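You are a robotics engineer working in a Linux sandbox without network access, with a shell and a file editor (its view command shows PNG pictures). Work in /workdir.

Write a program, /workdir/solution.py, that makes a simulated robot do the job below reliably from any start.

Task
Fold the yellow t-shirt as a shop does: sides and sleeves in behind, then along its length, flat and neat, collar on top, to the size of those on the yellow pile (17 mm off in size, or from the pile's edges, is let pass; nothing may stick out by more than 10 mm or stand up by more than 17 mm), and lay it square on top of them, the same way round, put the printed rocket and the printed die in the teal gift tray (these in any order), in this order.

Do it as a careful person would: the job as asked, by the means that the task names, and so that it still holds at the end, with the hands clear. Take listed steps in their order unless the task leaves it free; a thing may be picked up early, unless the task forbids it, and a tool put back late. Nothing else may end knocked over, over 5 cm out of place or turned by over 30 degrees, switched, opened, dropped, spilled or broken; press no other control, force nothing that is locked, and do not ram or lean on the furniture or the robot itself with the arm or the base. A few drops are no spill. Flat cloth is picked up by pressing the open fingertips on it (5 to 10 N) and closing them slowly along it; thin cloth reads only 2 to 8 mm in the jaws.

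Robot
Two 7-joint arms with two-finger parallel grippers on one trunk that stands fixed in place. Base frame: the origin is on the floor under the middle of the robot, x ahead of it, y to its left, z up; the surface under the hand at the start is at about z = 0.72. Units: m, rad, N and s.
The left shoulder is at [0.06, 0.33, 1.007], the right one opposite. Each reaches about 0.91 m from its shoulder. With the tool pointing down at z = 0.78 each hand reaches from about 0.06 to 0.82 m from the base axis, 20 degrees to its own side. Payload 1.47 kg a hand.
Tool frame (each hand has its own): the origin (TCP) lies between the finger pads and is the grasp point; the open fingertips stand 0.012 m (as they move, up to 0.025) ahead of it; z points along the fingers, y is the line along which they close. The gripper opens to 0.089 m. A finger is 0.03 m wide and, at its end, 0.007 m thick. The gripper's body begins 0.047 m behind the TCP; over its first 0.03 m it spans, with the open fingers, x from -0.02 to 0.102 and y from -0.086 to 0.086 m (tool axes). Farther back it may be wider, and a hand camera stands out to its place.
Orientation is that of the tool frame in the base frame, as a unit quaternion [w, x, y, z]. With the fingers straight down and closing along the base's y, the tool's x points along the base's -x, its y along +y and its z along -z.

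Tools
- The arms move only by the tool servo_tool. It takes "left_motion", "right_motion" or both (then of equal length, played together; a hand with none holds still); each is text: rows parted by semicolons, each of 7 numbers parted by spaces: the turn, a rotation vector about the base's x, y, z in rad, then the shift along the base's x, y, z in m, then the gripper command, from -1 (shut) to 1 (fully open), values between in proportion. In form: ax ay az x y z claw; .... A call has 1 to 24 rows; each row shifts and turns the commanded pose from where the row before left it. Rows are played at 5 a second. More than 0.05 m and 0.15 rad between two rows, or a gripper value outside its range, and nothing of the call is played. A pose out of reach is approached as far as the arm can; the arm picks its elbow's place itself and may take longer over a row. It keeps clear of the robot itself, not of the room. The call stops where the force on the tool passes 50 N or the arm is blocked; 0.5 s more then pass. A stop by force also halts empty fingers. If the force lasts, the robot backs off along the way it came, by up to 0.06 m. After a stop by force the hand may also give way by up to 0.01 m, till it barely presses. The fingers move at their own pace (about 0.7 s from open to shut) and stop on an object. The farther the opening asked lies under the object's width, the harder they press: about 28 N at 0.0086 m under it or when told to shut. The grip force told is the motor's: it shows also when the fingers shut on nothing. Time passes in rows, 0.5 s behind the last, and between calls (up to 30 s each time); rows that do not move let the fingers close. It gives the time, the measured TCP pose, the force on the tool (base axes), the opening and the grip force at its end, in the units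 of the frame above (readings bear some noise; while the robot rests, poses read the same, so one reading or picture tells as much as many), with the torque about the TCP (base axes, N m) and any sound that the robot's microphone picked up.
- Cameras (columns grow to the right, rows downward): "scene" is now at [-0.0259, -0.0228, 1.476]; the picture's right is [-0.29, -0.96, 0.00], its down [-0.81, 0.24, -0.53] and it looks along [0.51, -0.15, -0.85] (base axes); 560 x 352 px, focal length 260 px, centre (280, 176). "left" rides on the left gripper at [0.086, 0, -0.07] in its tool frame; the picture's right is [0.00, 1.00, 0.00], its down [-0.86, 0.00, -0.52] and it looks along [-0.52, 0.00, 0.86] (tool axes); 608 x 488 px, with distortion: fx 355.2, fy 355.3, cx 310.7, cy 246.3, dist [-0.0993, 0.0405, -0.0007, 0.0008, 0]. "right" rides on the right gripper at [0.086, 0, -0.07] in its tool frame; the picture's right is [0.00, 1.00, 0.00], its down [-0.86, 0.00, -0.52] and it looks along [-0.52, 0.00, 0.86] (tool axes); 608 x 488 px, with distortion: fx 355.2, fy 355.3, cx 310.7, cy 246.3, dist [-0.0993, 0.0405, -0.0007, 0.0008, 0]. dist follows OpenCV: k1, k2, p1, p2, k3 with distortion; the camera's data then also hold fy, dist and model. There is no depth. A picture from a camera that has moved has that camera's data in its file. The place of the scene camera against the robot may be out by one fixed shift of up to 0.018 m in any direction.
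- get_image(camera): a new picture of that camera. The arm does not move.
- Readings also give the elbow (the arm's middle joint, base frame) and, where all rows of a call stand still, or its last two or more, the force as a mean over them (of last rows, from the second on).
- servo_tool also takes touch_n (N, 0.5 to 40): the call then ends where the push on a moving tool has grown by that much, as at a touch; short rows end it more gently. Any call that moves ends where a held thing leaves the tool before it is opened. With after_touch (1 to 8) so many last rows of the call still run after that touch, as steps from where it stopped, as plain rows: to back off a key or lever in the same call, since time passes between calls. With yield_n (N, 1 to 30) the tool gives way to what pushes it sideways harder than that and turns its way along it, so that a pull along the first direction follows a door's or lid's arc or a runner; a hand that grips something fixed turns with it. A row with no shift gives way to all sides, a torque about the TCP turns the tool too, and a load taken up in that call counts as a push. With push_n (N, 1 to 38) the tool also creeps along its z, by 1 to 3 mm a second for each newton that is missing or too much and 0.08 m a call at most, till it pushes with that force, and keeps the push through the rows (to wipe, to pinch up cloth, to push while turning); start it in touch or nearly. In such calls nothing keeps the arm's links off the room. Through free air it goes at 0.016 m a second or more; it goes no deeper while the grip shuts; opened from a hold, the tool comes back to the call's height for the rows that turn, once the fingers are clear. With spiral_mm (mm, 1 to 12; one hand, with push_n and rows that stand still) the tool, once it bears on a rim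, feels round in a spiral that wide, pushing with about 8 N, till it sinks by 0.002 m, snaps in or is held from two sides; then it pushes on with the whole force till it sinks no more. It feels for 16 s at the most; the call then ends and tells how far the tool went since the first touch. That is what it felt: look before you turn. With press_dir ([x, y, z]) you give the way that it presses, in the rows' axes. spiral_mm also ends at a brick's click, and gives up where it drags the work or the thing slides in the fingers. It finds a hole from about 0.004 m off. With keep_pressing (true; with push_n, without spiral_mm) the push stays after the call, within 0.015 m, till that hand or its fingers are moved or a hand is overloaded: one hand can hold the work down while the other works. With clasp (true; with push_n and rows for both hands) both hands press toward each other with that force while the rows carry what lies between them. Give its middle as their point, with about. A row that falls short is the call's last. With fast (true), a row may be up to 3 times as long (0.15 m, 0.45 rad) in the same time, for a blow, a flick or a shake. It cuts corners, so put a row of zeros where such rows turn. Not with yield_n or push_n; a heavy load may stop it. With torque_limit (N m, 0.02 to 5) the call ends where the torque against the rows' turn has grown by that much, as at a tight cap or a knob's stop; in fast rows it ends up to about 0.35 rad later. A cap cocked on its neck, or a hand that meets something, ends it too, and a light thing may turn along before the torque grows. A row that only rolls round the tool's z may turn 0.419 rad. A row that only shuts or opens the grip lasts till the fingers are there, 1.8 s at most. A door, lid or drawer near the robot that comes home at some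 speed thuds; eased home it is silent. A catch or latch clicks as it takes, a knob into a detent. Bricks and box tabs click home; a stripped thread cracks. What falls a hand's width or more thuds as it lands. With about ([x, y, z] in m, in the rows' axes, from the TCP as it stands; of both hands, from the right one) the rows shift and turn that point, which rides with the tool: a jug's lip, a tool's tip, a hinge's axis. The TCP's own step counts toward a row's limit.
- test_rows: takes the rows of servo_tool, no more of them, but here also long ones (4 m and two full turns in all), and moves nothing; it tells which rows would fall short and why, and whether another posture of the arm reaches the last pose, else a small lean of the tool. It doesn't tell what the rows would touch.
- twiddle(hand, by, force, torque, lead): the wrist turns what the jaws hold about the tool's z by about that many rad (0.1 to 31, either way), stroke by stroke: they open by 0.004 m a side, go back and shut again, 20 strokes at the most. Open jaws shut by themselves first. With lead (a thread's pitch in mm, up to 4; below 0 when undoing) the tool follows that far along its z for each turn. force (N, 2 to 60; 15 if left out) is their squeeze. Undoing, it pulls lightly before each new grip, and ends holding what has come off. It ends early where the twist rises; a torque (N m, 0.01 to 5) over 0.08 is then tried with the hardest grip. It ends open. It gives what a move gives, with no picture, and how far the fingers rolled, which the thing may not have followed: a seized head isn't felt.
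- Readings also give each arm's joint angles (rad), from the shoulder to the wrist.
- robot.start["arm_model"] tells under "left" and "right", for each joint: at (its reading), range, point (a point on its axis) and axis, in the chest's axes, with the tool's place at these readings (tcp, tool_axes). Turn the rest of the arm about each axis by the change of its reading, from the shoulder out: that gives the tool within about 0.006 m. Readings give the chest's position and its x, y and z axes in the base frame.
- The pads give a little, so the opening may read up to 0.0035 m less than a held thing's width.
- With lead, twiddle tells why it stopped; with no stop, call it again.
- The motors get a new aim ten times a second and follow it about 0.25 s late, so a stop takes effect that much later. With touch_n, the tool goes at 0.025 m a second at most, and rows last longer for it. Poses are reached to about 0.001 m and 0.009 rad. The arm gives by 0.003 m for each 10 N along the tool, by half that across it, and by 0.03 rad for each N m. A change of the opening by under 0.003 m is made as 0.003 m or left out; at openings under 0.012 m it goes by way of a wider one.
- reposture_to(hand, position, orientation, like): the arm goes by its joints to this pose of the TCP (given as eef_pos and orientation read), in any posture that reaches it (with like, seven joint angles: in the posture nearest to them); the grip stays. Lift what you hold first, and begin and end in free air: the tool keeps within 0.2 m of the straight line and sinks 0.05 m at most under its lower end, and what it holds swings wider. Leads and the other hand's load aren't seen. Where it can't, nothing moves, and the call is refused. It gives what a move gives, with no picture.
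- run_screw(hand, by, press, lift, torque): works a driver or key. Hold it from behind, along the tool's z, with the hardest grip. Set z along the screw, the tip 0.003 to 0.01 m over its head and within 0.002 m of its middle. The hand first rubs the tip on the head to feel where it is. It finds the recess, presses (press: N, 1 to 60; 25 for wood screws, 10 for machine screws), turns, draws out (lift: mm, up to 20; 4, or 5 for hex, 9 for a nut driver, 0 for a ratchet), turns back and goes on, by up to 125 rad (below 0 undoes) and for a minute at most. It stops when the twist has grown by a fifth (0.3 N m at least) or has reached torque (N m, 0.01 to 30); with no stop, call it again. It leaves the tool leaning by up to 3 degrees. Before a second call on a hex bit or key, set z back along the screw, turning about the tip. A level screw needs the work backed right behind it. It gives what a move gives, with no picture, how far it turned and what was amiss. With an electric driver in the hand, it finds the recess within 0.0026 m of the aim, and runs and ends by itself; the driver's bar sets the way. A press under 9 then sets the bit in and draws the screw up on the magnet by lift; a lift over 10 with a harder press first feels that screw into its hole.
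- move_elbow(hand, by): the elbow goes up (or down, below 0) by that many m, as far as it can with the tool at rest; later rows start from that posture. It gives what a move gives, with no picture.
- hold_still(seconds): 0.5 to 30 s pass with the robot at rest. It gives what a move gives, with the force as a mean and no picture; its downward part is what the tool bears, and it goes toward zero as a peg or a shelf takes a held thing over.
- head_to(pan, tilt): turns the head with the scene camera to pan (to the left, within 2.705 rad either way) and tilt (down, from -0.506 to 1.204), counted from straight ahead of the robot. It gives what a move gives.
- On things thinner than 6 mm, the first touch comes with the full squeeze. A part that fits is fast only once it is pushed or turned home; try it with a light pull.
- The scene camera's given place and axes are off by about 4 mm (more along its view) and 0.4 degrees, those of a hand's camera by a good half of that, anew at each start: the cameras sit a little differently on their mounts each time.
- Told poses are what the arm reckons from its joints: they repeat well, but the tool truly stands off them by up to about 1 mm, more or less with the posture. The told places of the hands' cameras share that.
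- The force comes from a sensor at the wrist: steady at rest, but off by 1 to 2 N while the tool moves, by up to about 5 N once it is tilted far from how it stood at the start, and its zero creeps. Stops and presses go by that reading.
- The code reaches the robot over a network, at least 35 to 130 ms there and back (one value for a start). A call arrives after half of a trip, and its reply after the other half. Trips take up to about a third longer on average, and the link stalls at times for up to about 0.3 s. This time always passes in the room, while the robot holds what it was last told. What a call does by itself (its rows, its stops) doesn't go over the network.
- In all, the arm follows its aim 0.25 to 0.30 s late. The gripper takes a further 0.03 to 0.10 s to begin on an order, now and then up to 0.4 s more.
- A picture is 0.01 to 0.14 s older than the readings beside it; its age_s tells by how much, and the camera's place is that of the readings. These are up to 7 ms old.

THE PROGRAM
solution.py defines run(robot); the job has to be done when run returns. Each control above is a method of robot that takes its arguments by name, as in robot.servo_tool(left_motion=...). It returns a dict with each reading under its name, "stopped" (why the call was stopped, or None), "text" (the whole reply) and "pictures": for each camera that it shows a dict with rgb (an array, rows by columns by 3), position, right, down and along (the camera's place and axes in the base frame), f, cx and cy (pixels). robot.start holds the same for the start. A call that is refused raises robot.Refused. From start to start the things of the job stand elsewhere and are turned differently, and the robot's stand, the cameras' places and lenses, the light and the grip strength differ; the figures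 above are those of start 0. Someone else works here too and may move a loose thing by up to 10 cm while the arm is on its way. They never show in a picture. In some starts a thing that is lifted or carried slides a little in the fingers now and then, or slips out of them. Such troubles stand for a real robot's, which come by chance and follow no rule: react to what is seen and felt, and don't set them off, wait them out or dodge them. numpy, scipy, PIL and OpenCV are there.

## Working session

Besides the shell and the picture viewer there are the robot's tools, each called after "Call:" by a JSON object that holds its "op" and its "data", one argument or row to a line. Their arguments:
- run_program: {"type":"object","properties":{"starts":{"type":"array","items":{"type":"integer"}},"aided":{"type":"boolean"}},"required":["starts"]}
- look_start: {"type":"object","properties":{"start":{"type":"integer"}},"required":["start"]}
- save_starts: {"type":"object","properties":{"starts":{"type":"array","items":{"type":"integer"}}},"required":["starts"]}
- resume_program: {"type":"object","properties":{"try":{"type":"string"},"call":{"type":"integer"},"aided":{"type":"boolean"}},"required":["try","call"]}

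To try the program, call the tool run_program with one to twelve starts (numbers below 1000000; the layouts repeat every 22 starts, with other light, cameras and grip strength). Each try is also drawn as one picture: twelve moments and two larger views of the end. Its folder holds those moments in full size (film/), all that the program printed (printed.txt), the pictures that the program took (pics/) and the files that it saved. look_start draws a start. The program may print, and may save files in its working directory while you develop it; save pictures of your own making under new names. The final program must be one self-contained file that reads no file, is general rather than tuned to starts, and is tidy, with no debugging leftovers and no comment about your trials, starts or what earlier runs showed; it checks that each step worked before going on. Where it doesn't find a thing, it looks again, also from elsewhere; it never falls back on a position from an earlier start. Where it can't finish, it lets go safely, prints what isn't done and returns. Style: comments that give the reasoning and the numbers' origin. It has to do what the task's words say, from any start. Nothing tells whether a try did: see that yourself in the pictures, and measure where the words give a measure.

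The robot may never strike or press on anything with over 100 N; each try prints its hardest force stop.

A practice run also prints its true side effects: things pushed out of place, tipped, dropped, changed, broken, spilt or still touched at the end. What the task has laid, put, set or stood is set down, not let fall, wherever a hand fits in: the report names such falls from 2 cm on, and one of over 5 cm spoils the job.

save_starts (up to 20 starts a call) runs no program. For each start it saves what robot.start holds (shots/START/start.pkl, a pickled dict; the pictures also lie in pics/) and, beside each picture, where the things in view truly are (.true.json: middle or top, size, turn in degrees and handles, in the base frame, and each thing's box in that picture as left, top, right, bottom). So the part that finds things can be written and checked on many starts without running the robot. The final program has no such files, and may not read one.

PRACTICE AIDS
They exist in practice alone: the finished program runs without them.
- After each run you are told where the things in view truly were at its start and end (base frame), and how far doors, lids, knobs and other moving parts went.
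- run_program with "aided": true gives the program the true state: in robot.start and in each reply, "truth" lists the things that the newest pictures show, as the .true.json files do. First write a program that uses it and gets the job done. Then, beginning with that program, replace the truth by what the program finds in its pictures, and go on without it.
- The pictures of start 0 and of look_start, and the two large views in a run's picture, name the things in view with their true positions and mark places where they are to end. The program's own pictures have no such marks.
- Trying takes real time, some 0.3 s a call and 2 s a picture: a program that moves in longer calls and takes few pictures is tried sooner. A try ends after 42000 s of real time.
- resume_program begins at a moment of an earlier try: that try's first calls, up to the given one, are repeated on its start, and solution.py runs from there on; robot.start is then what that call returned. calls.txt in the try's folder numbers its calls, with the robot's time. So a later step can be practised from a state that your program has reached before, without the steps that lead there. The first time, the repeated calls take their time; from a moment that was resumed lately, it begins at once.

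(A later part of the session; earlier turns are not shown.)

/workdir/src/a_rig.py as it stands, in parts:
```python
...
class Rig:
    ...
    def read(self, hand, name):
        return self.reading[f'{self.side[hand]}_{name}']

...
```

```bash
cd /workdir && sed -n 441,900p src/c_steps.py
```

```text
    return outline, box


def gap_to_box(points, middle, axis, length, width):
    """How far the nearest of the points is outside the rectangle; below 0 inside."""
    gaps = abs((points - middle) @ np.stack([axis, left_of(axis)], 1)) - (length / 2, width / 2)
    return float((np.linalg.norm(np.maximum(gaps, 0), axis=1) + np.minimum(gaps.max(1), 0)).min())


def misfit(hand, q):
    """By how much the pose is too far for the arm, and by how much too near."""
    distance = wrist_distance(hand, q)
    return max(0.0, distance - WRIST_FARTHEST), max(0.0, WRIST_NEAREST + 0.015 - distance)


SPLAY = 0.15                # hands a folded shirt's width apart lean out, or the one would meet the other's camera


def laying(pile, length, stub=0.05, skew=0.0):
    """The hands' way over the pile, for a shirt held `stub` from its open end.

    The fold hangs down behind the pile's edge, which sweeps it back as the hands go on: set straight
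    down, it would tuck under. The last stretch is low and draws the shirt straight.
    """
    facing = np.sign(pile.collar[0])
    angle = azimuth(left_of(pile.collar) * -facing) - skew * facing
    hang, edge, end = length - stub + 0.005, -PILE_LENGTH / 2, length / 2 - stub
    return [(pile.middle + pile.collar * ahead, PILE_TOP + height, angle, -pile.collar * lean, SPLAY)
            for ahead, height, lean in ((edge - 0.02, hang + 0.03, 0.15), (edge - 0.02, hang - 0.017, 0.15),
                                        (edge + 0.035, hang - 0.027, 0.15), (edge + 0.09, hang - 0.075, 0.15),
                                        (end - 0.04, 0.05, 0.2), (end, 0.02, 0.3))]


def stations_for(pile, length, edge):
    """Places for the pile where both hands can lay the shirt on it, each with its cost, the best first."""
    facing = np.sign(pile.collar[0])
    found = []
    for angle in np.radians(np.arange(-10, 26, 7)):
        for x in np.arange(max(0.41, edge + 0.135), 0.55, 0.02):
            for y in np.arange(-0.48, -0.27, 0.015):
                place = Pile(vec(x, y), unit(angle) * facing)
                cost = 0.04 * abs(wrap(azimuth(place.collar) - azimuth(pile.collar))) + 0.03 * norm(place.middle - pile.middle)
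                way = laying(place, length)
                for (middle, height, line, lean, splay), weight in ((way[0], 0.4), (way[-1], 1.0)):
                    for hand, sign in ((INNER, -1), (OUTER, 1)):
                        q = pose(middle + sign * 0.075 * unit(line), height, 0, lean - sign * splay * unit(line))
                        cost += weight * sum(misfit(hand, q))
                found.append((cost, place))
    return sorted(found, key=lambda pair: pair[0])


def towing(hitch, heading, goal, slip, pull):
    """Places and headings of the fold's middle that turn the folded shirt like a trailer.

    A 0.18 by 0.22 plate that is pulled sideways at one end turns about a point 0.17 from that end
    (its centre of percussion). The pull is `slip` off its heading; a straight one smooths it at the end.
    """
    step = (heading - goal) / 8
    path = []
    for _ in range(8):
        hitch = hitch + unit(heading - step / 2 - slip) * 0.17 * step / np.sin(slip)
        heading -= step
        path.append((hitch, heading))
    return path + [(hitch + unit(goal) * pull, goal)]


def plan_swing(box, pile, obstacles, edge):
    """How to tow the folded shirt so that its open end faces the robot, and where the pile then goes."""
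    middle, to_fold, length, width = box
    stations = stations_for(pile, length, edge)
    behind = length / 2 - 0.02
    plans = []
    for slip in np.radians((60, 68, 76, 84)):
        for goal in np.radians((0, 12, 24)):
            for pull in np.arange(0.03, 0.17, 0.02):
                path = towing(middle + to_fold * behind, azimuth(to_fold), goal, slip, pull)
                boxes = [(hitch - unit(heading) * behind, unit(heading), length, width) for hitch, heading in path]
                crowding = sum(max(0.0, ROOM[name] - 0.015 - min(gap_to_box(outline[::3], *box) for box in boxes))
                               for name, outline in obstacles.items())
                end, ahead = boxes[-1][:2]
                cost = 20 * crowding + 0.02 * (slip + goal + pull) + strain(OUTER, path[-1][0])
                for hand, side in ((INNER, 1), (OUTER, -1)):
                    corner = end - ahead * (length / 2 - 0.035) + left_of(ahead) * 0.075 * side
                    cost += 2 * sum(misfit(hand, pose(corner, 0.01, 0, ahead * 0.1)))
                # The fingers need 0.03 more before the open end.
                taken = rectangle(end - ahead * 0.015, ahead, length + 0.03, width)
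                for extra, station in stations:
                    if gap_to_box(taken, station.middle, station.collar, pile.length, pile.width) > 0.035:
                        plans.append((cost + extra, path, station))
                        break
    if not plans:
        raise Trouble('there is no room for the pile beside the folded shirt')
    return min(plans, key=lambda plan: plan[0])[1:]


def swing_round(rig, outline, box, path):
    """Tows the folded shirt by the middle of its fold; gives where it then lies, and the way of its fold."""
    middle, to_fold, length, _ = box
    lane = middle @ left_of(to_fold)
    edge = to_fold * span(outline, to_fold, lane)[1] + left_of(to_fold) * lane
    grip = edge_grip(OUTER, edge, -to_fold, 0.03, azimuth(to_fold) - PI / 2, layers=4, tilt=0.25)
    hover(rig, grip)
    pinch(rig, grip, wanted=3.5)
    q = rig.aim[OUTER]
    carry(rig, {OUTER: [pose(hitch, 0.016, q[3] + heading - azimuth(to_fold), -0.15 * unit(heading))
                        for hitch, heading in path]}, step=0.02)
    hitch, heading = path[-1]
    let_go(rig, {OUTER: unit(heading)})
    return hitch - unit(heading) * (length / 2 - 0.02), unit(heading)


CLEAR = 0.014               # between the pile and the fingers as they come down


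class Push:
    """Pushing the pile at its foot with both open fingers, on one of its four sides (0: behind the
    fold, counted to the left). It goes `distance` and turns by `turn` on the way."""

    def __init__(self, pile, side, distance, turn):
        self.pile, self.side, self.distance, self.turn = pile, side, distance, turn
        self.heading = azimuth(pile.collar) + side * PI / 2
        self.half = (pile.width if side % 2 else pile.length) / 2 + 0.005       # the outline is of its rounded top
        self.inward = unit(self.heading)[1] > 0.5
        # The camera is on the side away from the shoulder, which rises when the hand leans for reach.
        # Pushing inward, it only may stand out behind if the hand leans far over the pile anyway.
        self.camera_behind = False
        start = self.pose(0, CLEAR)
        self.camera_behind = bool(start[4:6] @ unit(self.heading) < -0.2 if self.inward else
                                  unit(self.heading + turn / 2) @ (start[:2] - SHOULDER[OUTER]) < 0)

    def pile_at(self, part):
        return Pile(self.pile.middle + unit(self.heading + self.turn * part / 2) * self.distance * part,
                    unit(azimuth(self.pile.collar) + self.turn * part), self.pile.length, self.pile.width)

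    def pose(self, part, back=0.0):
        way, midway = unit(self.heading + self.turn * part), self.heading + self.turn / 2
        xy = self.pile_at(part).middle - way * (self.half + 0.014 + back)      # half a finger's width behind
        # Leading with their tips, the fingers push the lowest shirt, which is 21 mm thick, and the hand
        # stays over the shirt on top. From outside they lean less, as furniture stands by the table.
        q = pose(xy, 0.004 - (TIP_NARROW - TIP_WIDE), 0, way * (0.08 if self.inward else 0.15), OPEN)
        if self.inward and self.camera_behind:
            q[4:6] = way * min(0.08, 4 * self.distance * part - 0.45)
        q = within_reach(OUTER, q, way)
        lean = q[4:6] @ way
        q[3] = yaw_for(OUTER, xy, midway + PI * self.camera_behind) + self.turn * (part - 0.5)
        return shifted(q, way * (lean * (TIP_NARROW - TIP_WIDE) + min(0.0, lean) * (0.03 if back > 0 else 0.012)),
                       up=0.015 * abs(np.sin(lean)) + (TIP_NARROW - TIP_WIDE) * (1 - np.cos(lean)))

    def cost(self, obstacles):
        total = 0.02 + 0.05 * self.distance + 0.2 * max(0.0, abs(self.turn) - 0.05 - 4 * self.distance)
        for q in (self.pose(0, CLEAR), self.pose(1)):
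            # Fingers that trail their tips push the upper shirt first.
            total += 20 * max(0.0, misfit(OUTER, q)[0] - 0.008) + 0.3 * max(0.0, 0.05 - q[4:6] @ unit(self.heading)) + 0.1 * max(0.0, norm(q[4:6]) - 0.15)
            total += 20 * max(0.0, 0.008 - gap_to_box(obstacles, q[:2], unit(self.heading), 0.03, 0.11))
        gap = min(gap_to_box(obstacles, pile.middle, pile.collar, pile.length, pile.width)
                  for pile in map(self.pile_at, (0.25, 0.5, 0.75, 1)))
        return total + 20 * max(0.0, 0.02 - gap)


def plan_pushes(pile, goal, obstacles, bounds):
    """Up to three pushes, sideways, lengthwise and sideways, that take the pile to the goal."""
    turn = wrap(azimuth(goal.collar) - azimuth(pile.collar))
    plans = []
    for fixed, value in [(2, 0.0)] + [(0, first) for first in np.arange(-15, 16) * 0.02]:
        lengths = vec(1, 1, 1)
        for _ in range(6):      # each push takes the share of the turn that its length is of the whole way
            shares = (abs(lengths) + 1e-6) / (abs(lengths) + 1e-6).sum()
            angles = azimuth(pile.collar) + turn * (np.cumsum(shares) - shares / 2) + (PI / 2, 0, PI / 2)
            lengths = np.linalg.solve([np.cos(angles), np.sin(angles), np.eye(3)[fixed]], [*(goal.middle - pile.middle), value])
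        pushes, at, cost = [], pile, 0.0
        for length, share, side in zip(lengths, shares, (1, 0, 1)):
            push = Push(at, side + 2 * (length < 0), abs(length), turn * share)
            at = push.pile_at(1)
            if push.distance > max(0.003, min(0.012, 0.1 * abs(lengths).max())):
                pushes.append(push)
                cost += push.cost(obstacles) + 20 * np.maximum(bounds - at.middle, 0).sum()
        plans.append((cost, pushes))
    return min(plans, key=lambda plan: plan[0])


def slide_pile(rig, pile, goal, obstacles, bounds, tolerance, height):
    """Pushes the pile to the goal, looking after each push; gives where it then stands."""
    slack = np.zeros(4)     # for each side, by how much the last push there fell short
    for _ in range(8):
        if norm(goal.middle - pile.middle) < tolerance and abs(wrap(azimuth(goal.collar) - azimuth(pile.collar))) < 9 * tolerance:
            break
        cost, pushes = plan_pushes(pile, goal, obstacles, bounds)
        if not pushes or (cost > 0.12 and norm(goal.middle - pile.middle) < tolerance + 0.008):
            break
        push = pushes[0]
        for back in (CLEAR, 2 * CLEAR, 3 * CLEAR):
            start = push.pose(0, back)
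            rig.travel({OUTER: start})
            rig.move({OUTER: shifted(start, up=0.06)})
            if not rig.move({OUTER: start}, step=0.03, touch_n=6):
                break
        else:
            raise Trouble('the hand finds no room behind the pile')
        rig.move({OUTER: [push.pose(0, 0.006)] + [push.pose(i / 4, -slack[push.side]) for i in range(5)]
                  + [push.pose(1, 0.015)]}, step=0.02)
        rig.rise(OUTER, to=0.15)
        expected = push.pile_at(1)
        seen = see_pile(rig, expected.middle, expected.collar, height)
        slack[push.side] += np.clip((expected.middle - seen.middle) @ unit(push.heading + push.turn), -0.012, 0.012)
        pile = seen
    return pile


def lay_on_pile(rig, box, pile):
    """Lays the folded shirt on the pile, fold first. Going toward the pile's collar brings its collar on top."""
    outline, (middle, ahead, length, _) = see_folded(rig, *box[:2])
    left, tip = left_of(ahead), (outline @ ahead).min()
    # Pinches on the open end lock every layer, if they go 18 mm past the end of the shorter half.
    # The fold takes up 9 mm of the shirt's length.
    depth = np.clip(2 * length + 0.009 - SHIRT_LENGTH + 0.018, 0.048, 0.064)
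    # Both cameras face outward: facing inward, the inner one would end under its forearm.
    pair = take_corners(rig, outline, ahead, depth, dict.fromkeys(HANDS, azimuth(-left)), 7, 0.38, wanted=5.3, fewest=3.5)
    pair.half += 0.002
    back = [(pair.middle + ahead * 0.025, 0.08, pair.angle, ahead * 0.2, SPLAY),
            (pair.middle - ahead * 0.012, 0.02, pair.angle, -ahead * 0.3, SPLAY)]

    def give_back(why):
        carry(rig, pair.paths(*back), step=0.025)
        let_go(rig, {hand: -ahead for hand in HANDS})
        raise Missed(why)

    carry(rig, pair.paths(back[0]), step=0.03)
    for hand, side in ((INNER, 1), (OUTER, -1)):
        corner = ahead * (tip + 0.025) + left * (pair.middle @ left + side * pair.half)
        if yellow_share(rig.picture(hand), corner, ahead, 0.016, 0.02) > 0.5:
            give_back('a layer of the folded shirt stayed on the table')

    # The hands get the same place on the pile as they have on the shirt.
    inward = left_of(pile.collar) * np.sign(pile.collar[0])
    way = laying(Pile(pile.middle + inward * ((pair.middle - middle) @ left), pile.collar), length,
                 pair.middle @ ahead - tip, wrap(pair.angle - azimuth(-left)))
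    over, clear = way[0][:2]
    lifted = pair.middle + ahead * 0.11
    rising = [(lifted, clear - 0.04, pair.angle, NO_LEAN, SPLAY),
              (lifted + 0.2 * (over - lifted), clear, pair.angle, NO_LEAN, SPLAY)]
    carry(rig, pair.paths(*rising, way[0]), step=0.03, aside=inward)
    if not lies_there(rig.picture(OUTER), 'yellow', rectangle(pile.middle, pile.collar, pile.length, pile.width),
                      PILE_TOP - 0.015, pile.middle + pile.collar * 0.07):
        carry(rig, pair.paths(*rising[::-1]), step=0.03, aside=inward)
        give_back('the pile does not stand where it was seen')
    carry(rig, pair.paths(*way[1:3]), step=0.025, aside=inward)
    carry(rig, pair.paths(*way[3:]), step=0.025, aside=inward)
    let_go(rig, {hand: pile.collar for hand in HANDS})


def press_flat(rig, pile):
    """Pats down the fold and the sleeves under the chest, four fingertip places across."""
    for ahead, aside in ((-0.085, -0.022), (-0.085, 0.022), (0.0, 0.022), (0.0, -0.022)):
        xy = pile.middle + pile.collar * ahead + left_of(pile.collar) * aside
        yaw = yaw_for(OUTER, xy, azimuth(pile.collar * np.sign(pile.collar[0])))
        over = within_reach(OUTER, pose(xy, PILE_TOP + 0.04, yaw, gap=OPEN), pile.collar)
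        if rig.aim[OUTER][2] > over[2] + 0.02:
            rig.travel({OUTER: over, INNER: rig.parked(INNER)})
        rig.move({OUTER: over})
        rig.move({OUTER: shifted(over, up=-0.05)}, step=0.01, touch_n=8)
        rig.move({OUTER: over})


def onto_pile(rig, layout, middle, along):
    """Brings shirt and pile together where both hands reach them, then puts the pile back."""
    outline, box = see_folded(rig, middle, -along)
    home = see_pile(rig, layout.pile.mean(0))
    path, station = plan_swing(box, home, layout.obstacles(), layout.edge)
    outline, box = see_folded(rig, *attempt(swing_round, rig, outline, box, path))
    things = np.concatenate(list(layout.things.values()))
    # The pile's middle stays well on the table.
    bounds = vec(layout.edge + 0.07, min(home.middle[1], -0.6) - 0.01)
    pile = home

    def fetch_and_lay():
        nonlocal pile
        pile = see_pile(rig, pile.middle, pile.collar)
        pile = slide_pile(rig, pile, station, np.concatenate([outline, things]), bounds, 0.015, PILE_TOP - 0.008)
        # Pushing may have shifted the shirts on each other; the print tells where the top one is.
        to_middle = home.middle - home.mark
        top = Pile(pile.mark + norm(to_middle) * unit(azimuth(to_middle) + azimuth(pile.collar) - azimuth(home.collar)),
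                   pile.collar, home.length, home.width)
        lay_on_pile(rig, box, top)
        press_flat(rig, top)

    try:
        attempt(fetch_and_lay)
    except Trouble:
        put_down(rig)
        slide_pile(rig, see_pile(rig, pile.middle, pile.collar), home, things, bounds, 0.015, PILE_TOP - 0.008)
        raise
    # The outline is now that of the third shirt, 20 mm higher.
    laid = see_pile(rig, pile.middle, pile.collar, PILE_TOP + 0.012)
    back = slide_pile(rig, laid, home, things, bounds, 0.005, PILE_TOP + 0.012)
    if max(laid.length - PILE_LENGTH, laid.width - PILE_WIDTH, norm(laid.mark - pile.mark)) > 0.03:
        raise Trouble('the shirt does not lie square on the pile')
    if norm(back.middle - home.middle) > 0.05:
        raise Trouble('the pile is not back in its place')


# ------------------------------------------------------------------------- the rocket and the die

TRAY_FLOOR, TRAY_RIM = 0.004, 0.03


def thickest_part(outline):
    """The middle of the greatest circle inside the outline: the rocket's body, without its fins."""
    corner = outline.min(0) - 0.002
    mask = cv2.fillPoly(np.zeros((300, 300), np.uint8), [((outline - corner) / 0.0005).astype(np.int32)], 1)
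    depth = cv2.distanceTransform(mask, cv2.DIST_L2, 5)
    rows, columns = np.nonzero(depth > 0.85 * depth.max())
    return corner + 0.0005 * vec(columns.mean(), rows.mean())


def plan_grip(name, outline, others):
    """The open hand's pose round the thing, and how wide that is between the fingers. The hand opens
    wide and takes it by the middle, unless something else leaves no room for that."""
    middle, axis, length, width = box_of(outline, unit(0))
    # The die measures 0.028. The rocket is 0.062 long, and its body is 0.024 thick.
    if name == 'die':
        height, holds = 0.008, [(middle, azimuth(axis) + i * PI / 2, 0.028) for i in range(4)]
    elif max(length, width) > 0.052:        # it lies on its side: take it across, else by nose and tail
        heading, body = azimuth(axis if length > width else left_of(axis)), thickest_part(outline)
        height, holds = 0.005, [(middle, heading + i * PI / 2, 0.062) if i % 2 else (body, heading + i * PI / 2, 0.024)
                                for i in range(4)]
    else:                                   # it stands: the fingertips stay above its fins
        body = thickest_part(outline)
        height, holds = 0.022, [(body, i * PI / 6, 0.024) for i in range(12)]

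    def cost(grip):
        xy, heading, size, spare, off = grip
        room = gap_to_box(others, xy, unit(heading), FINGER_WIDTH, size + spare + 2 * FINGER_END + 0.006)
        return (5 * max(0.0, 0.008 - room) + 0.002 * abs(wrap(heading - azimuth(xy - SHOULDER[INNER])))
                + 0.6 * size - 0.4 * spare + 1.5 * abs(off))

    xy, heading, size, spare, _ = min(((xy + unit(heading) * off, heading, size, spare, off) for xy, heading, size in holds
                                       for spare in (0.032, 0.016) for off in (0, -0.006, 0.006)), key=cost)
    q = pose(xy, height, yaw_for(INNER, xy, heading), gap=min(OPEN, size + spare))
    q = within_reach(INNER, q, unit(heading))
    return shifted(q, up=FINGER_WIDTH / 2 * norm(q[4:6])), size


def put_in_tray(rig, name, outline, tray, other):
    """Carries the thing low over the table and sets it down in the half of the tray away from the other."""
    def carry_to(q):
        """Whatever is gripped reads over 0.02."""
        if rig.holds(INNER, 0.012):
            rig.move({INNER: q}, step=0.03)
        if not rig.holds(INNER, 0.012):
            rig.move({INNER: shifted(rig.aim[INNER], up=0.03, gap=0.05)})
            raise Missed(f'the {name} is not in the fingers')

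    grip, size = plan_grip(name, outline, np.concatenate([tray, other]))
    over = shifted(grip, height=0.085)
    rig.travel({INNER: over})
    rig.move({INNER: over})
    # Someone may have moved it while the hand was on its way.
    if not any(norm(seen.mean(0) - outline.mean(0)) < 0.015 for seen in sightings(rig.picture(INNER), name)):
        raise Missed(f'the {name} does not stand where it was seen')
    if rig.move({INNER: grip}, step=0.02, touch_n=5):
        raise Missed(f'the fingers met something on their way down to the {name}')
    rig.move({INNER: shifted(grip, gap=size + 0.008)})
    grip = shifted(grip, gap=0)
    rig.move({INNER: grip}, rows=4)
    width = rig.read(INNER, 'opening')

    # The tray is 0.14 by 0.10 inside; the thing keeps 8 mm from its end.
    middle, axis, length, breadth = box_of(tray, unit(0))
    axis = axis if length > breadth else left_of(axis)
    radius = np.linalg.norm(outline - grip[:2], axis=1).max()
    spot = middle - axis * min(0.036, 0.062 - radius) * np.sign((other.mean(0) - middle) @ axis)
    # The jaws open across the tray, where there is room for them.
    heading = azimuth(axis * np.sign(axis @ (spot - SHOULDER[INNER])))
    turn = yaw_for(INNER, spot, heading) - grip[3]
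    lean = unit(azimuth(grip[4:6]) + turn) * norm(grip[4:6])
    down = within_reach(INNER, shifted(grip, spot - grip[:2], up=TRAY_FLOOR, turn=turn, lean=lean), unit(heading))
    # The rocket goes first, so neither has to pass over anything higher than the rim, or can fall far.
    lift = TRAY_RIM + 0.015
    carry_to(shifted(grip, up=lift))
    carry_to(shifted(down, up=lift - TRAY_FLOOR))
    if not lies_there(rig.picture(INNER), 'tray', tray, TRAY_RIM / 2, spot):
        down = grip
        carry_to(shifted(down, up=lift))
    carry_to(shifted(down, up=0.02))
    rig.move({INNER: shifted(down, up=-0.006)}, step=0.005, touch_n=2.5)
    rig.move({INNER: shifted(rig.aim[INNER], up=0.001, gap=min(OPEN, width + 0.018))}, rows=4)
    rig.move({INNER: shifted(rig.aim[INNER], height=0.09)}, step=0.025)


def fill_tray(rig, layout):
    """Looks at all three things before each go, and ends when it sees both in the tray."""
    places = {name: outline.mean(0) for name, outline in layout.things.items()}
    why = 'it does not stay there'
    for _ in range(10):
        outlines = {name: find(rig, name, places[name]) for name in ('die', 'rocket', 'tray')}
        places = {name: outline.mean(0) for name, outline in outlines.items()}
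        outside = [name for name in ('rocket', 'die') if depth_inside(outlines['tray'], places[name]) < 0.012]
        if not outside:
            return
        name, other = ('rocket', 'die') if 'rocket' in outside else ('die', 'rocket')
        try:
            put_in_tray(rig, name, outlines[name], outlines['tray'], outlines[other])
            places[name] = rig.aim[INNER][:2]
        except Missed as missed:
            why = missed
    raise Trouble(f'the {name} was not seen in the tray: {why}')


# ------------------------------------------------------------------------------------ the job

def attempt(step, *arguments):
    """Gives a step that can be tried again three tries."""
    for _ in range(2):
        try:
            return step(*arguments)
        except Missed:
            continue
    return step(*arguments)


def run(robot):
    rig = Rig(robot)
    to_do = ['folding the shirt', 'laying it on the pile', 'putting the rocket and the die in the tray']
    try:
        layout, *place = attempt(turn_over, rig)
        for fold in (fold_second_side, fold_in_length):
            place = attempt(fold, rig, *place, not layout.shirt.collar_far)
        to_do.pop(0)
        onto_pile(rig, layout, *place)
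        to_do.pop(0)
        fill_tray(rig, layout)
    except Exception as trouble:        # whatever it was, nothing may be left hanging from the hands
        print(f'Not done: {", ".join(to_do)} ({trouble}).')
        try:
            put_down(rig)
        except (Trouble, robot.Refused) as stuck:
            print(f'The hands could not be cleared ({stuck}).')
```

```bash
cd /workdir && cat src/harness.py src/var.py mk.sh; cat src/dry.py
```

```text
# ======================= debug harness (not part of the final program)
import os as _os, sys as _sys, json as _json, time as _time, traceback as _tb
np.set_printoptions(precision=3, suppress=True, linewidth=170)
START = int(_os.getcwd().split('start')[-1].split('_')[0]) if 'start' in _os.getcwd() else 0
_log = open('log.txt', 'w'); _t0 = _time.time(); _n = [0]
def say(*a): print(*a, file=_log, flush=True)
def _where():
    names = [f.name for f in _tb.extract_stack() if f.filename.endswith('solution.py') and not f.name.startswith(('_', '<')) and f.name not in ('run', 'move', 'picture', 'servo_tool', 'get_image', 'do_job', 'test_rows', 'attempt')]
    return '.'.join(names)
class _Spy:
    def __init__(s, r): s.r = r; s.start = r.start; s.Refused = r.Refused; s.rig = None
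    def __getattr__(s, k): return getattr(s.r, k)
    def servo_tool(s, **k):
        L = s.r.servo_tool(**k)
        extra = [l[:260] for l in L['text'].split('\n') if not l.startswith(('t:', 'left_', 'right_', 'chest', 'head pan', 'left joints', 'right joints', 'truth'))]
        line = '%5.1f %4.0f %s n=%d' % (L['t'], _time.time() - _t0, _where(), len(next(v for v in k.values()).split(';')))
        if s.rig:
            old = s.rig.reading; s.rig.reading = L
            for h in HANDS:
                if s.rig.side[h] + '_motion' in k:
                    line += '\n      %s %s F=%s o=%s q=%s T=%s' % (h[0], s.rig.measured(h)[:6], s.rig.read(h, 'contact_force'), s.rig.read(h, 'opening'), ' '.join('%.1f' % v for v in s.rig.read(h, 'joint angles')), s.rig.read(h, 'torque'))
            s.rig.reading = old
        say(line, *(['\n   TEXT', extra] if extra else []))
        return L
    def reposture_to(s, **k):
        try: L = s.r.reposture_to(**k)
        except s.Refused as e: say('REPOSTURE refused', _where(), e); raise
        say('%5.1f REPOSTURE' % L['t'], _where(), k['hand'], np.array(k['like']), '->', L[k['hand'] + '_joint angles'], L['stopped']); return L
    def test_rows(s, **k):
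        r = s.r.test_rows(**k); say('TEST', _where(), r['text'][:230].replace('\n', ' ')); return r
    def get_image(s, **k):
        r = s.r.get_image(**k); p = r['pictures'][k['camera']]; _n[0] += 1
        name = 'p%02d_%s' % (_n[0], _where().replace('.look', '').replace('.', '-'))
        cv2.imwrite(name + '.png', p['rgb'][:, :, ::-1])
        d = {a: np.asarray(v).tolist() for a, v in p.items() if a != 'rgb'}; d['truth'] = r.get('truth')
        d['mirror'] = float(s.rig.mirror[1]) if s.rig else 1
        _json.dump(d, open(name + '.json', 'w'))
        say('PIC', name, *[(t['name'][:8], t.get('centre'), t.get('yaw'), t.get('top_z')) for t in r.get('truth') or [] if 't-shirt' in t['name']])
        return r
_init = Rig.__init__
def _rig_init(self, robot):
    _init(self, robot); robot.rig = self
Rig.__init__ = _rig_init
def _head(self):
    p = self.robot.r.get_image(camera='scene')['pictures']['scene']; _n[0] += 1
    cv2.imwrite('p%02d_head.png' % _n[0], p['rgb'][:, :, ::-1])
Rig.head = _head
_run = run
def run(robot):
    _run(_Spy(robot))
P.update([dict(), dict(slack2=.014, shift2=0., t4=.08, t4b=.12), dict(shift2=.012, d3n=.04, sweep4=.022)][START // 22 % 3])
#!/bin/bash
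cd /workdir; cat src/a_rig.py src/b_vision.py src/c_steps.py src/harness.py src/var.py ${1:+src/$1.py} > solution.py; python3 -m pyflakes solution.py 2>/dev/null || python3 -m py_compile solution.py

# ---- dry run: all motions higher, synthetic outlines; from op3's result on
_tcp = tcp_of; _meas = Rig.measured; LIFT = [0.0]
def tcp_of(q): return _tcp(q) + vec(0, 0, LIFT[0])
def _m(self, hand, gap=0.0):
    q = _meas(self, hand, gap); q[2] -= LIFT[0]; return q
Rig.measured = _m
_move = Rig.move
def _dry_move(self, paths, step=0.045, rows=1, **o):
    return _move(self, paths, 0.045, 1)
Rig.move = _dry_move
Rig.holds = lambda self, hand, least=0: True
S = {}
_see_pile = see_pile
def see_pile(rig, near, collar=None, height=0):
    if collar is None: return S['home']
    rig.look(near, 0.38, heading=azimuth(near - SHOULDER[OUTER]), tilt=0.45)
    return Pile(near, collar, S['home'].length, S['home'].width, near - 0.017 * collar)
def see_package(rig, middle, way):
    rig.look(middle + vec(0.01, 0), 0.36, heading=azimuth(middle - SHOULDER[OUTER]), tilt=0.4)
    say('PACKAGE', middle, np.degrees(azimuth(way)))
    p = rectangle(middle, way, 0.222, 0.186)
    return np.concatenate([np.linspace(a, b, 6, endpoint=False) for a, b in zip(p, np.roll(p, -1, 0))]), (middle, way, 0.222, 0.186)
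def run(robot):
    rig = Rig(_Spy(robot))
    try:
        layout = Layout(rig); shirt = layout.shirt
        S['home'] = _see_pile(rig, layout.pile.mean(0))
        line = shirt.middle + P['line']; near, far = span(shirt.outline, shirt.axis, line)
        across = line - shirt.outline @ shirt.inward
        shape = np.stack([shirt.outline @ shirt.axis - (near + far) / 2, np.where(across > 0, across, -0.07)], 1)
        middle, along, crowding = plan_place(shape, layout.obstacles(), layout.edge, not shirt.collar_far)
        say('PLAN', middle, np.degrees(azimuth(along)), 'crowding', crowding, 'edge', layout.edge)
        rig.travel({h: rig.parked(h) for h in HANDS})
        LIFT[0] = 0.045; rig.aim_at_measured(*HANDS)
        Rig.picture = lambda self, hand: None; Rig.head = lambda self: None
        onto_pile(rig, layout, middle - along * 0.105 + left_of(along) * 0.09, along)
        print('dry ok')
    except Trouble as trouble:
        print('Not done:', trouble); _tb.print_exc(file=_log)
```

```bash
cd /workdir && cat > tmp/lint.py <<'EOF'
import ast, sys, builtins, symtable
src = open(sys.argv[1]).read()
tree = ast.parse(src)
top = symtable.symtable(src, 'x', 'exec')
glob = {s.get_name() for s in top.get_symbols() if s.is_assigned() or s.is_imported() or s.is_namespace()}
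used = set()
def walk(t, path):
    for s in t.get_symbols():
        n = s.get_name()
        if s.is_global() and s.is_referenced():
            used.add(n)
            if n not in glob and not hasattr(builtins, n): print('UNDEFINED', path, n)
        if t.get_type() == 'function' and s.is_local() and not s.is_referenced() and not n.startswith(('_', '.')):
            # may be referenced in children as free
            def free_in(tt):
                return any(any(x.get_name() == n and x.is_free() for x in c.get_symbols()) or free_in(c) for c in tt.get_children())
            if not free_in(t): print('unused local', path, n)
    for c in t.get_children(): walk(c, path + '.' + c.get_name())
walk(top, '')
for s in top.get_symbols():
    if s.is_referenced(): used.add(s.get_name())
print('unused globals', sorted(glob - used))
attrs = {n.attr for n in ast.walk(tree) if isinstance(n, ast.Attribute) and isinstance(n.ctx, ast.Load)}
for n in ast.walk(tree):
    if isinstance(n, ast.ClassDef):
        for f in n.body:
            if isinstance(f, ast.FunctionDef) and not f.name.startswith('__') and f.name not in attrs: print('unused method', n.name, f.name)
stored = {n.attr for n in ast.walk(tree) if isinstance(n, ast.Attribute) and isinstance(n.ctx, ast.Store)}
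print('unused attrs', stored - attrs)
for i, l in enumerate(src.split('\n'), 1):
    if len(l) > 120: print('long', i, len(l))
EOF
cat src/a_rig.py src/b_vision.py src/c_steps.py > tmp/final.py; python3 tmp/lint.py tmp/final.py; cat tmp/sumry.py tmp/hem.py; cat src/exp.py | head -50; ls runs | tail -14; ls runs/*017*start1 2>/dev/null | head -80
```

```text
unused local .Rig._fill_in self
unused local .Rig.move onward
unused local .Rig.rise to
unused local .contours_of least
unused local .yellow_outline height
unused local .rectangle middle
unused local .rectangle axis
unused local .rectangle length
unused local .rectangle width
unused local .best_sighting name
unused local .Layout.__init__ height
unused local .Layout.__init__ aside
unused local .Layout.__init__ x
unused local .Layout.__init__ tilt
unused local .Grip.closing self
unused local .Grip.closing q
unused local .pinch layers
unused local .let_go stroke
unused local .carry aside
unused local .Pair.paths self
unused local .Pair.paths stations
unused local .Pair.paths sign
unused local .fit_side outline
unused local .fit_side side
unused local .laying angle
unused local .swing_round q
unused local .plan_grip middle
unused local .plan_grip body
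unused globals ['run']
unused attrs {'lopsided'}
long 644 128
long 910 121
long 925 122
long 932 122
long 943 123
long 1022 127
long 1133 154
long 1149 128
long 1165 130
long 1197 122
long 1316 123
"""sumry.py run starts: pinch readings per step and end pose of the shirt against the top pile shirt"""
import sys,glob,json,re,cv2,numpy as np
exec(open('/workdir/src/a_rig.py').read()+open('/workdir/src/b_vision.py').read())
np.set_printoptions(precision=1,suppress=True)
run=sys.argv[1]
for d in sorted(glob.glob(f'/workdir/runs/{run}_start*'),key=lambda d:int(d.split('start')[-1])):
    s=int(d.split('start')[-1]); L=open(d+'/log.txt').read().split('\n'); out={}
    for k,l in enumerate(L):
        m=re.search(r'(\w+)\.pinch n=7',l)
        if m:
            kk=next((j for j in range(k+1,min(k+8,len(L))) if '.pinch n=' in L[j]),None)
            if kk is None: continue
            for j in (1,2):
                mm=re.match(r'\s+([io]) \[.* o=([\d.]+)',L[kk+j])
                if not mm: break
                out.setdefault(m.group(1),[]).append(mm.group(1)+'%.1f'%(1000*float(mm.group(2))))
    print(s,'FN'[s%22 in (2,3,4,6,9,10,16,17,20)],' | '.join(k[-8:]+' '+' '.join(v) for k,v in out.items()))
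    fs=[f for f in sorted(glob.glob(d+'/p*.json')) if 'see_pile' in f and 'slide' not in f][1:]
    for f in fs[-1:]:
        j=json.load(open(f)); m=vec(1,j['mirror'],1)
        if not j['truth']: continue
        shot={a:(np.array(v)*m if a in('position','right','down','along') else v) for a,v in j.items()}; shot['rgb']=cv2.imread(f[:-5]+'.png')[:,:,::-1].copy()
        T=j['truth']; t=[t for t in T if t['name']=='yellow t-shirt'][0]; p=max([t for t in T if t['name'].startswith('folded')],key=lambda t:t['centre'][2])
        c=np.array(p['centre'][:2])*m[:2]; way=unit(np.radians(p['yaw']+90))*m[:2]
        o=yellow_outline(shot,c,0.054)-c; a,b=o@way,o@left_of(way); e=np.array(t['centre'][:2])*m[:2]-c
        print('      along %.0f..%.0f across %.0f..%.0f  centre %.0f %.0f top %.3f'%(1e3*a.min(),1e3*a.max(),1e3*b.min(),1e3*b.max(),1e3*e@way,1e3*e@left_of(way),t['top_z']))
"""hem.py run: hem and fold against the neck at each look (truth)"""
import sys,glob,json,numpy as np
run=sys.argv[1]
for d in sorted(glob.glob(f'/workdir/runs/{run}_start*'),key=lambda d:(int(d.split('start')[-1])%22 in (2,3,4,6,9,10,16,17,20))):
    s=int(d.split('start')[-1]); out=[]
    fs=sorted(glob.glob(d+'/p*.json'))
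    pk=[f for f in fs if 'see_package' in f]; pl=[f for f in fs if 'see_pile' in f and 'slide' not in f][1:]
    for f in pk[:1]+pk[-1:]+pl:
        T=json.load(open(f))['truth']
        if not T: continue
        t=[t for t in T if t['name']=='yellow t-shirt'][0]
        C=np.array(t['corners'])[:,:2]; n=np.array(t['neck'][:2]); o=np.argsort(-np.linalg.norm(C-n,axis=1)); F=C[o[:2]]
        e=F[0]-F[1]; w=np.linalg.norm(e); a=np.array([-e[1],e[0]])/w; a*=np.sign(a@(n-F[0]))
        H=(np.array(t['own_corners'])[:2,:2]-n)@a
        out.append('%s fold %3.0f hem %3.0f %3.0f z%2.0f'%('pile' if 'see_pile' in f else 'tbl',1e3*(n-F[0])@a,*(1e3*H),1e3*(t['top_z']-(.762 if 'see_pile' in f else .72))))
    print('%2d'%s,'FN'[s%22 in (2,3,4,6,9,10,16,17,20)],' | '.join(out))

def stereo(rig, middle, n=4):
    a = azimuth(middle - SHOULDER[OUTER])
    for d in [(0, .05), (0, -.05), (-.05, 0), (.05, 0)][:n]:
        xy = middle + unit(a) * d[0] + left_of(unit(a)) * d[1]
        rig.travel({OUTER: camera_pose(OUTER, xy, 0.30, a, 0.45)})
        rig.picture(OUTER)

def yellow_share(shot, middle, way, length, width):
    pts = np.array([middle + way * s + left_of(way) * t for s in np.linspace(-length / 2, length / 2, 7) for t in np.linspace(-width / 2, width / 2, 7)])
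    px = to_pixels(shot, pts[None], 0.002)
    return float(cv2.remap(colours(shot)['yellow'].astype(np.float32), px, None, cv2.INTER_LINEAR).mean())

def run(robot):
    rig = Rig(_Spy(robot))
    try:
        if START == 18:
            rig.travel({INNER: rig.parked(INNER)})
            stereo(rig, vec(0.386, -0.362))
        else:
            middle, way = vec(0.654, -0.141), unit(0)
            for tilt in ((.1, .1), (.05, .05), (.15, .15)):
                outline, (middle, ahead, length, _) = see_package(rig, middle, way)
                left = left_of(ahead)
                sides = span(outline, left, -((outline @ ahead).min() + 0.05))
                lanes = {INNER: sides[1] - P['in4'], OUTER: sides[0] + P['in4']}
                for hand, lane in lanes.items():
                    edge = ahead * span(outline, ahead, lane)[0] + left * lane
                    grip = {hand: edge_grip(hand, edge, ahead, P['d4'], azimuth(-left), tilt=tilt, layers=8)}
                    other = INNER if hand == OUTER else OUTER
                    rig.travel({other: rig.parked(other)})
                    hover(rig, grip)
                    try:
                        pinch(rig, grip)
                    except Missed:
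                        print(tilt, hand, 'missed'); continue
                    q = rig.aim[hand]
                    rig.move({hand: shifted(q, ahead * 0.02, height=0.06)}, step=0.02)
                    share = yellow_share(rig.picture(hand), edge + ahead * 0.008, ahead, 0.012, 0.02)
                    print(tilt, hand, 'opening', rig.read(hand, 'opening'), 'left behind', round(share, 2))
                    rig.move({hand: shifted(q, -ahead * 0.012, height=0.02, lean=-0.3 * ahead)}, step=0.02)
                    let_go(rig, {hand: -ahead})
            see_package(rig, middle, way)
    except Trouble as trouble:
        print('Not done:', trouble)
        _tb.print_exc(file=_log)
015_start18
016_start22
017_start1
017_start2
017_start20
017_start27
017_start28
017_start37
017_start38
017_start4
017_start47
017_start54
017_start56
017_start8
calls.txt
film
film.png
log.txt
p01_shirt_onto_pile.json
p01_shirt_onto_pile.png
p02_shirt_onto_pile.json
p02_shirt_onto_pile.png
p03_shirt_onto_pile.json
p03_shirt_onto_pile.png
p04_shirt_onto_pile.json
p04_shirt_onto_pile.png
p05_shirt_onto_pile-turn_over-take_fold_line-seen_at.json
p05_shirt_onto_pile-turn_over-take_fold_line-seen_at.png
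p06_shirt_onto_pile-fold_second_side.json
p06_shirt_onto_pile-fold_second_side.png
p07_shirt_onto_pile-fold_in_length.json
p07_shirt_onto_pile-fold_in_length.png
p08_shirt_onto_pile-fold_in_length.json
p08_shirt_onto_pile-fold_in_length.png
p09_shirt_onto_pile-fold_in_length.json
p09_shirt_onto_pile-fold_in_length.png
p10_shirt_onto_pile-onto_pile-see_package.json
p10_shirt_onto_pile-onto_pile-see_package.png
p11_shirt_onto_pile-onto_pile-see_pile.json
p11_shirt_onto_pile-onto_pile-see_pile.png
p12_shirt_onto_pile-onto_pile-see_package.json
p12_shirt_onto_pile-onto_pile-see_package.png
p13_shirt_onto_pile-onto_pile-slide_pile-see_pile.json
p13_shirt_onto_pile-onto_pile-slide_pile-see_pile.png
p14_shirt_onto_pile-onto_pile-slide_pile-see_pile.json
p14_shirt_onto_pile-onto_pile-slide_pile-see_pile.png
p15_shirt_onto_pile-onto_pile-lay_on_pile-see_package.json
p15_shirt_onto_pile-onto_pile-lay_on_pile-see_package.png
p16_shirt_onto_pile-onto_pile-lay_on_pile-take_open_end.json
p16_shirt_onto_pile-onto_pile-lay_on_pile-take_open_end.png
p17_shirt_onto_pile-onto_pile-lay_on_pile-take_open_end.json
p17_shirt_onto_pile-onto_pile-lay_on_pile-take_open_end.png
p18_shirt_onto_pile-onto_pile-lay_on_pile.json
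p18_shirt_onto_pile-onto_pile-lay_on_pile.png
p19_shirt_onto_pile-onto_pile-lay_on_pile.json
p19_shirt_onto_pile-onto_pile-lay_on_pile.png
p20_shirt_onto_pile-onto_pile-see_pile.json
p20_shirt_onto_pile-onto_pile-see_pile.png
p21_shirt_onto_pile-onto_pile-stereo.json
p21_shirt_onto_pile-onto_pile-stereo.png
p22_shirt_onto_pile-onto_pile-stereo.json
p22_shirt_onto_pile-onto_pile-stereo.png
p23_shirt_onto_pile-onto_pile-press_test.json
p23_shirt_onto_pile-onto_pile-press_test.png
p24_shirt_onto_pile-onto_pile-press_test.json
p24_shirt_onto_pile-onto_pile-press_test.png
p25_shirt_onto_pile-onto_pile-see_pile.json
p25_shirt_onto_pile-onto_pile-see_pile.png
p26_shirt_onto_pile-onto_pile-slide_pile-see_pile.json
p26_shirt_onto_pile-onto_pile-slide_pile-see_pile.png
p27_shirt_onto_pile-onto_pile-slide_pile-see_pile.json
p27_shirt_onto_pile-onto_pile-slide_pile-see_pile.png
p28_shirt_onto_pile-onto_pile-slide_pile-see_pile.json
p28_shirt_onto_pile-onto_pile-slide_pile-see_pile.png
p29_shirt_onto_pile-onto_pile-slide_pile-see_pile.json
p29_shirt_onto_pile-onto_pile-slide_pile-see_pile.png
p30_shirt_onto_pile-onto_pile-slide_pile-see_pile.json
p30_shirt_onto_pile-onto_pile-slide_pile-see_pile.png
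p31_shirt_onto_pile-onto_pile-slide_pile-see_pile.json
p31_shirt_onto_pile-onto_pile-slide_pile-see_pile.png
p32_shirt_onto_pile-onto_pile-slide_pile-see_pile.json
p32_shirt_onto_pile-onto_pile-slide_pile-see_pile.png
p33_fill_tray-find.json
p33_fill_tray-find.png
p34_fill_tray-find.json
p34_fill_tray-find.png
p35_fill_tray-find.json
p35_fill_tray-find.png
p36_fill_tray-put_in_tray.json
p36_fill_tray-put_in_tray.png
p37_fill_tray-find.json
p37_fill_tray-find.png
p38_fill_tray-find.json
p38_fill_tray-find.png
```

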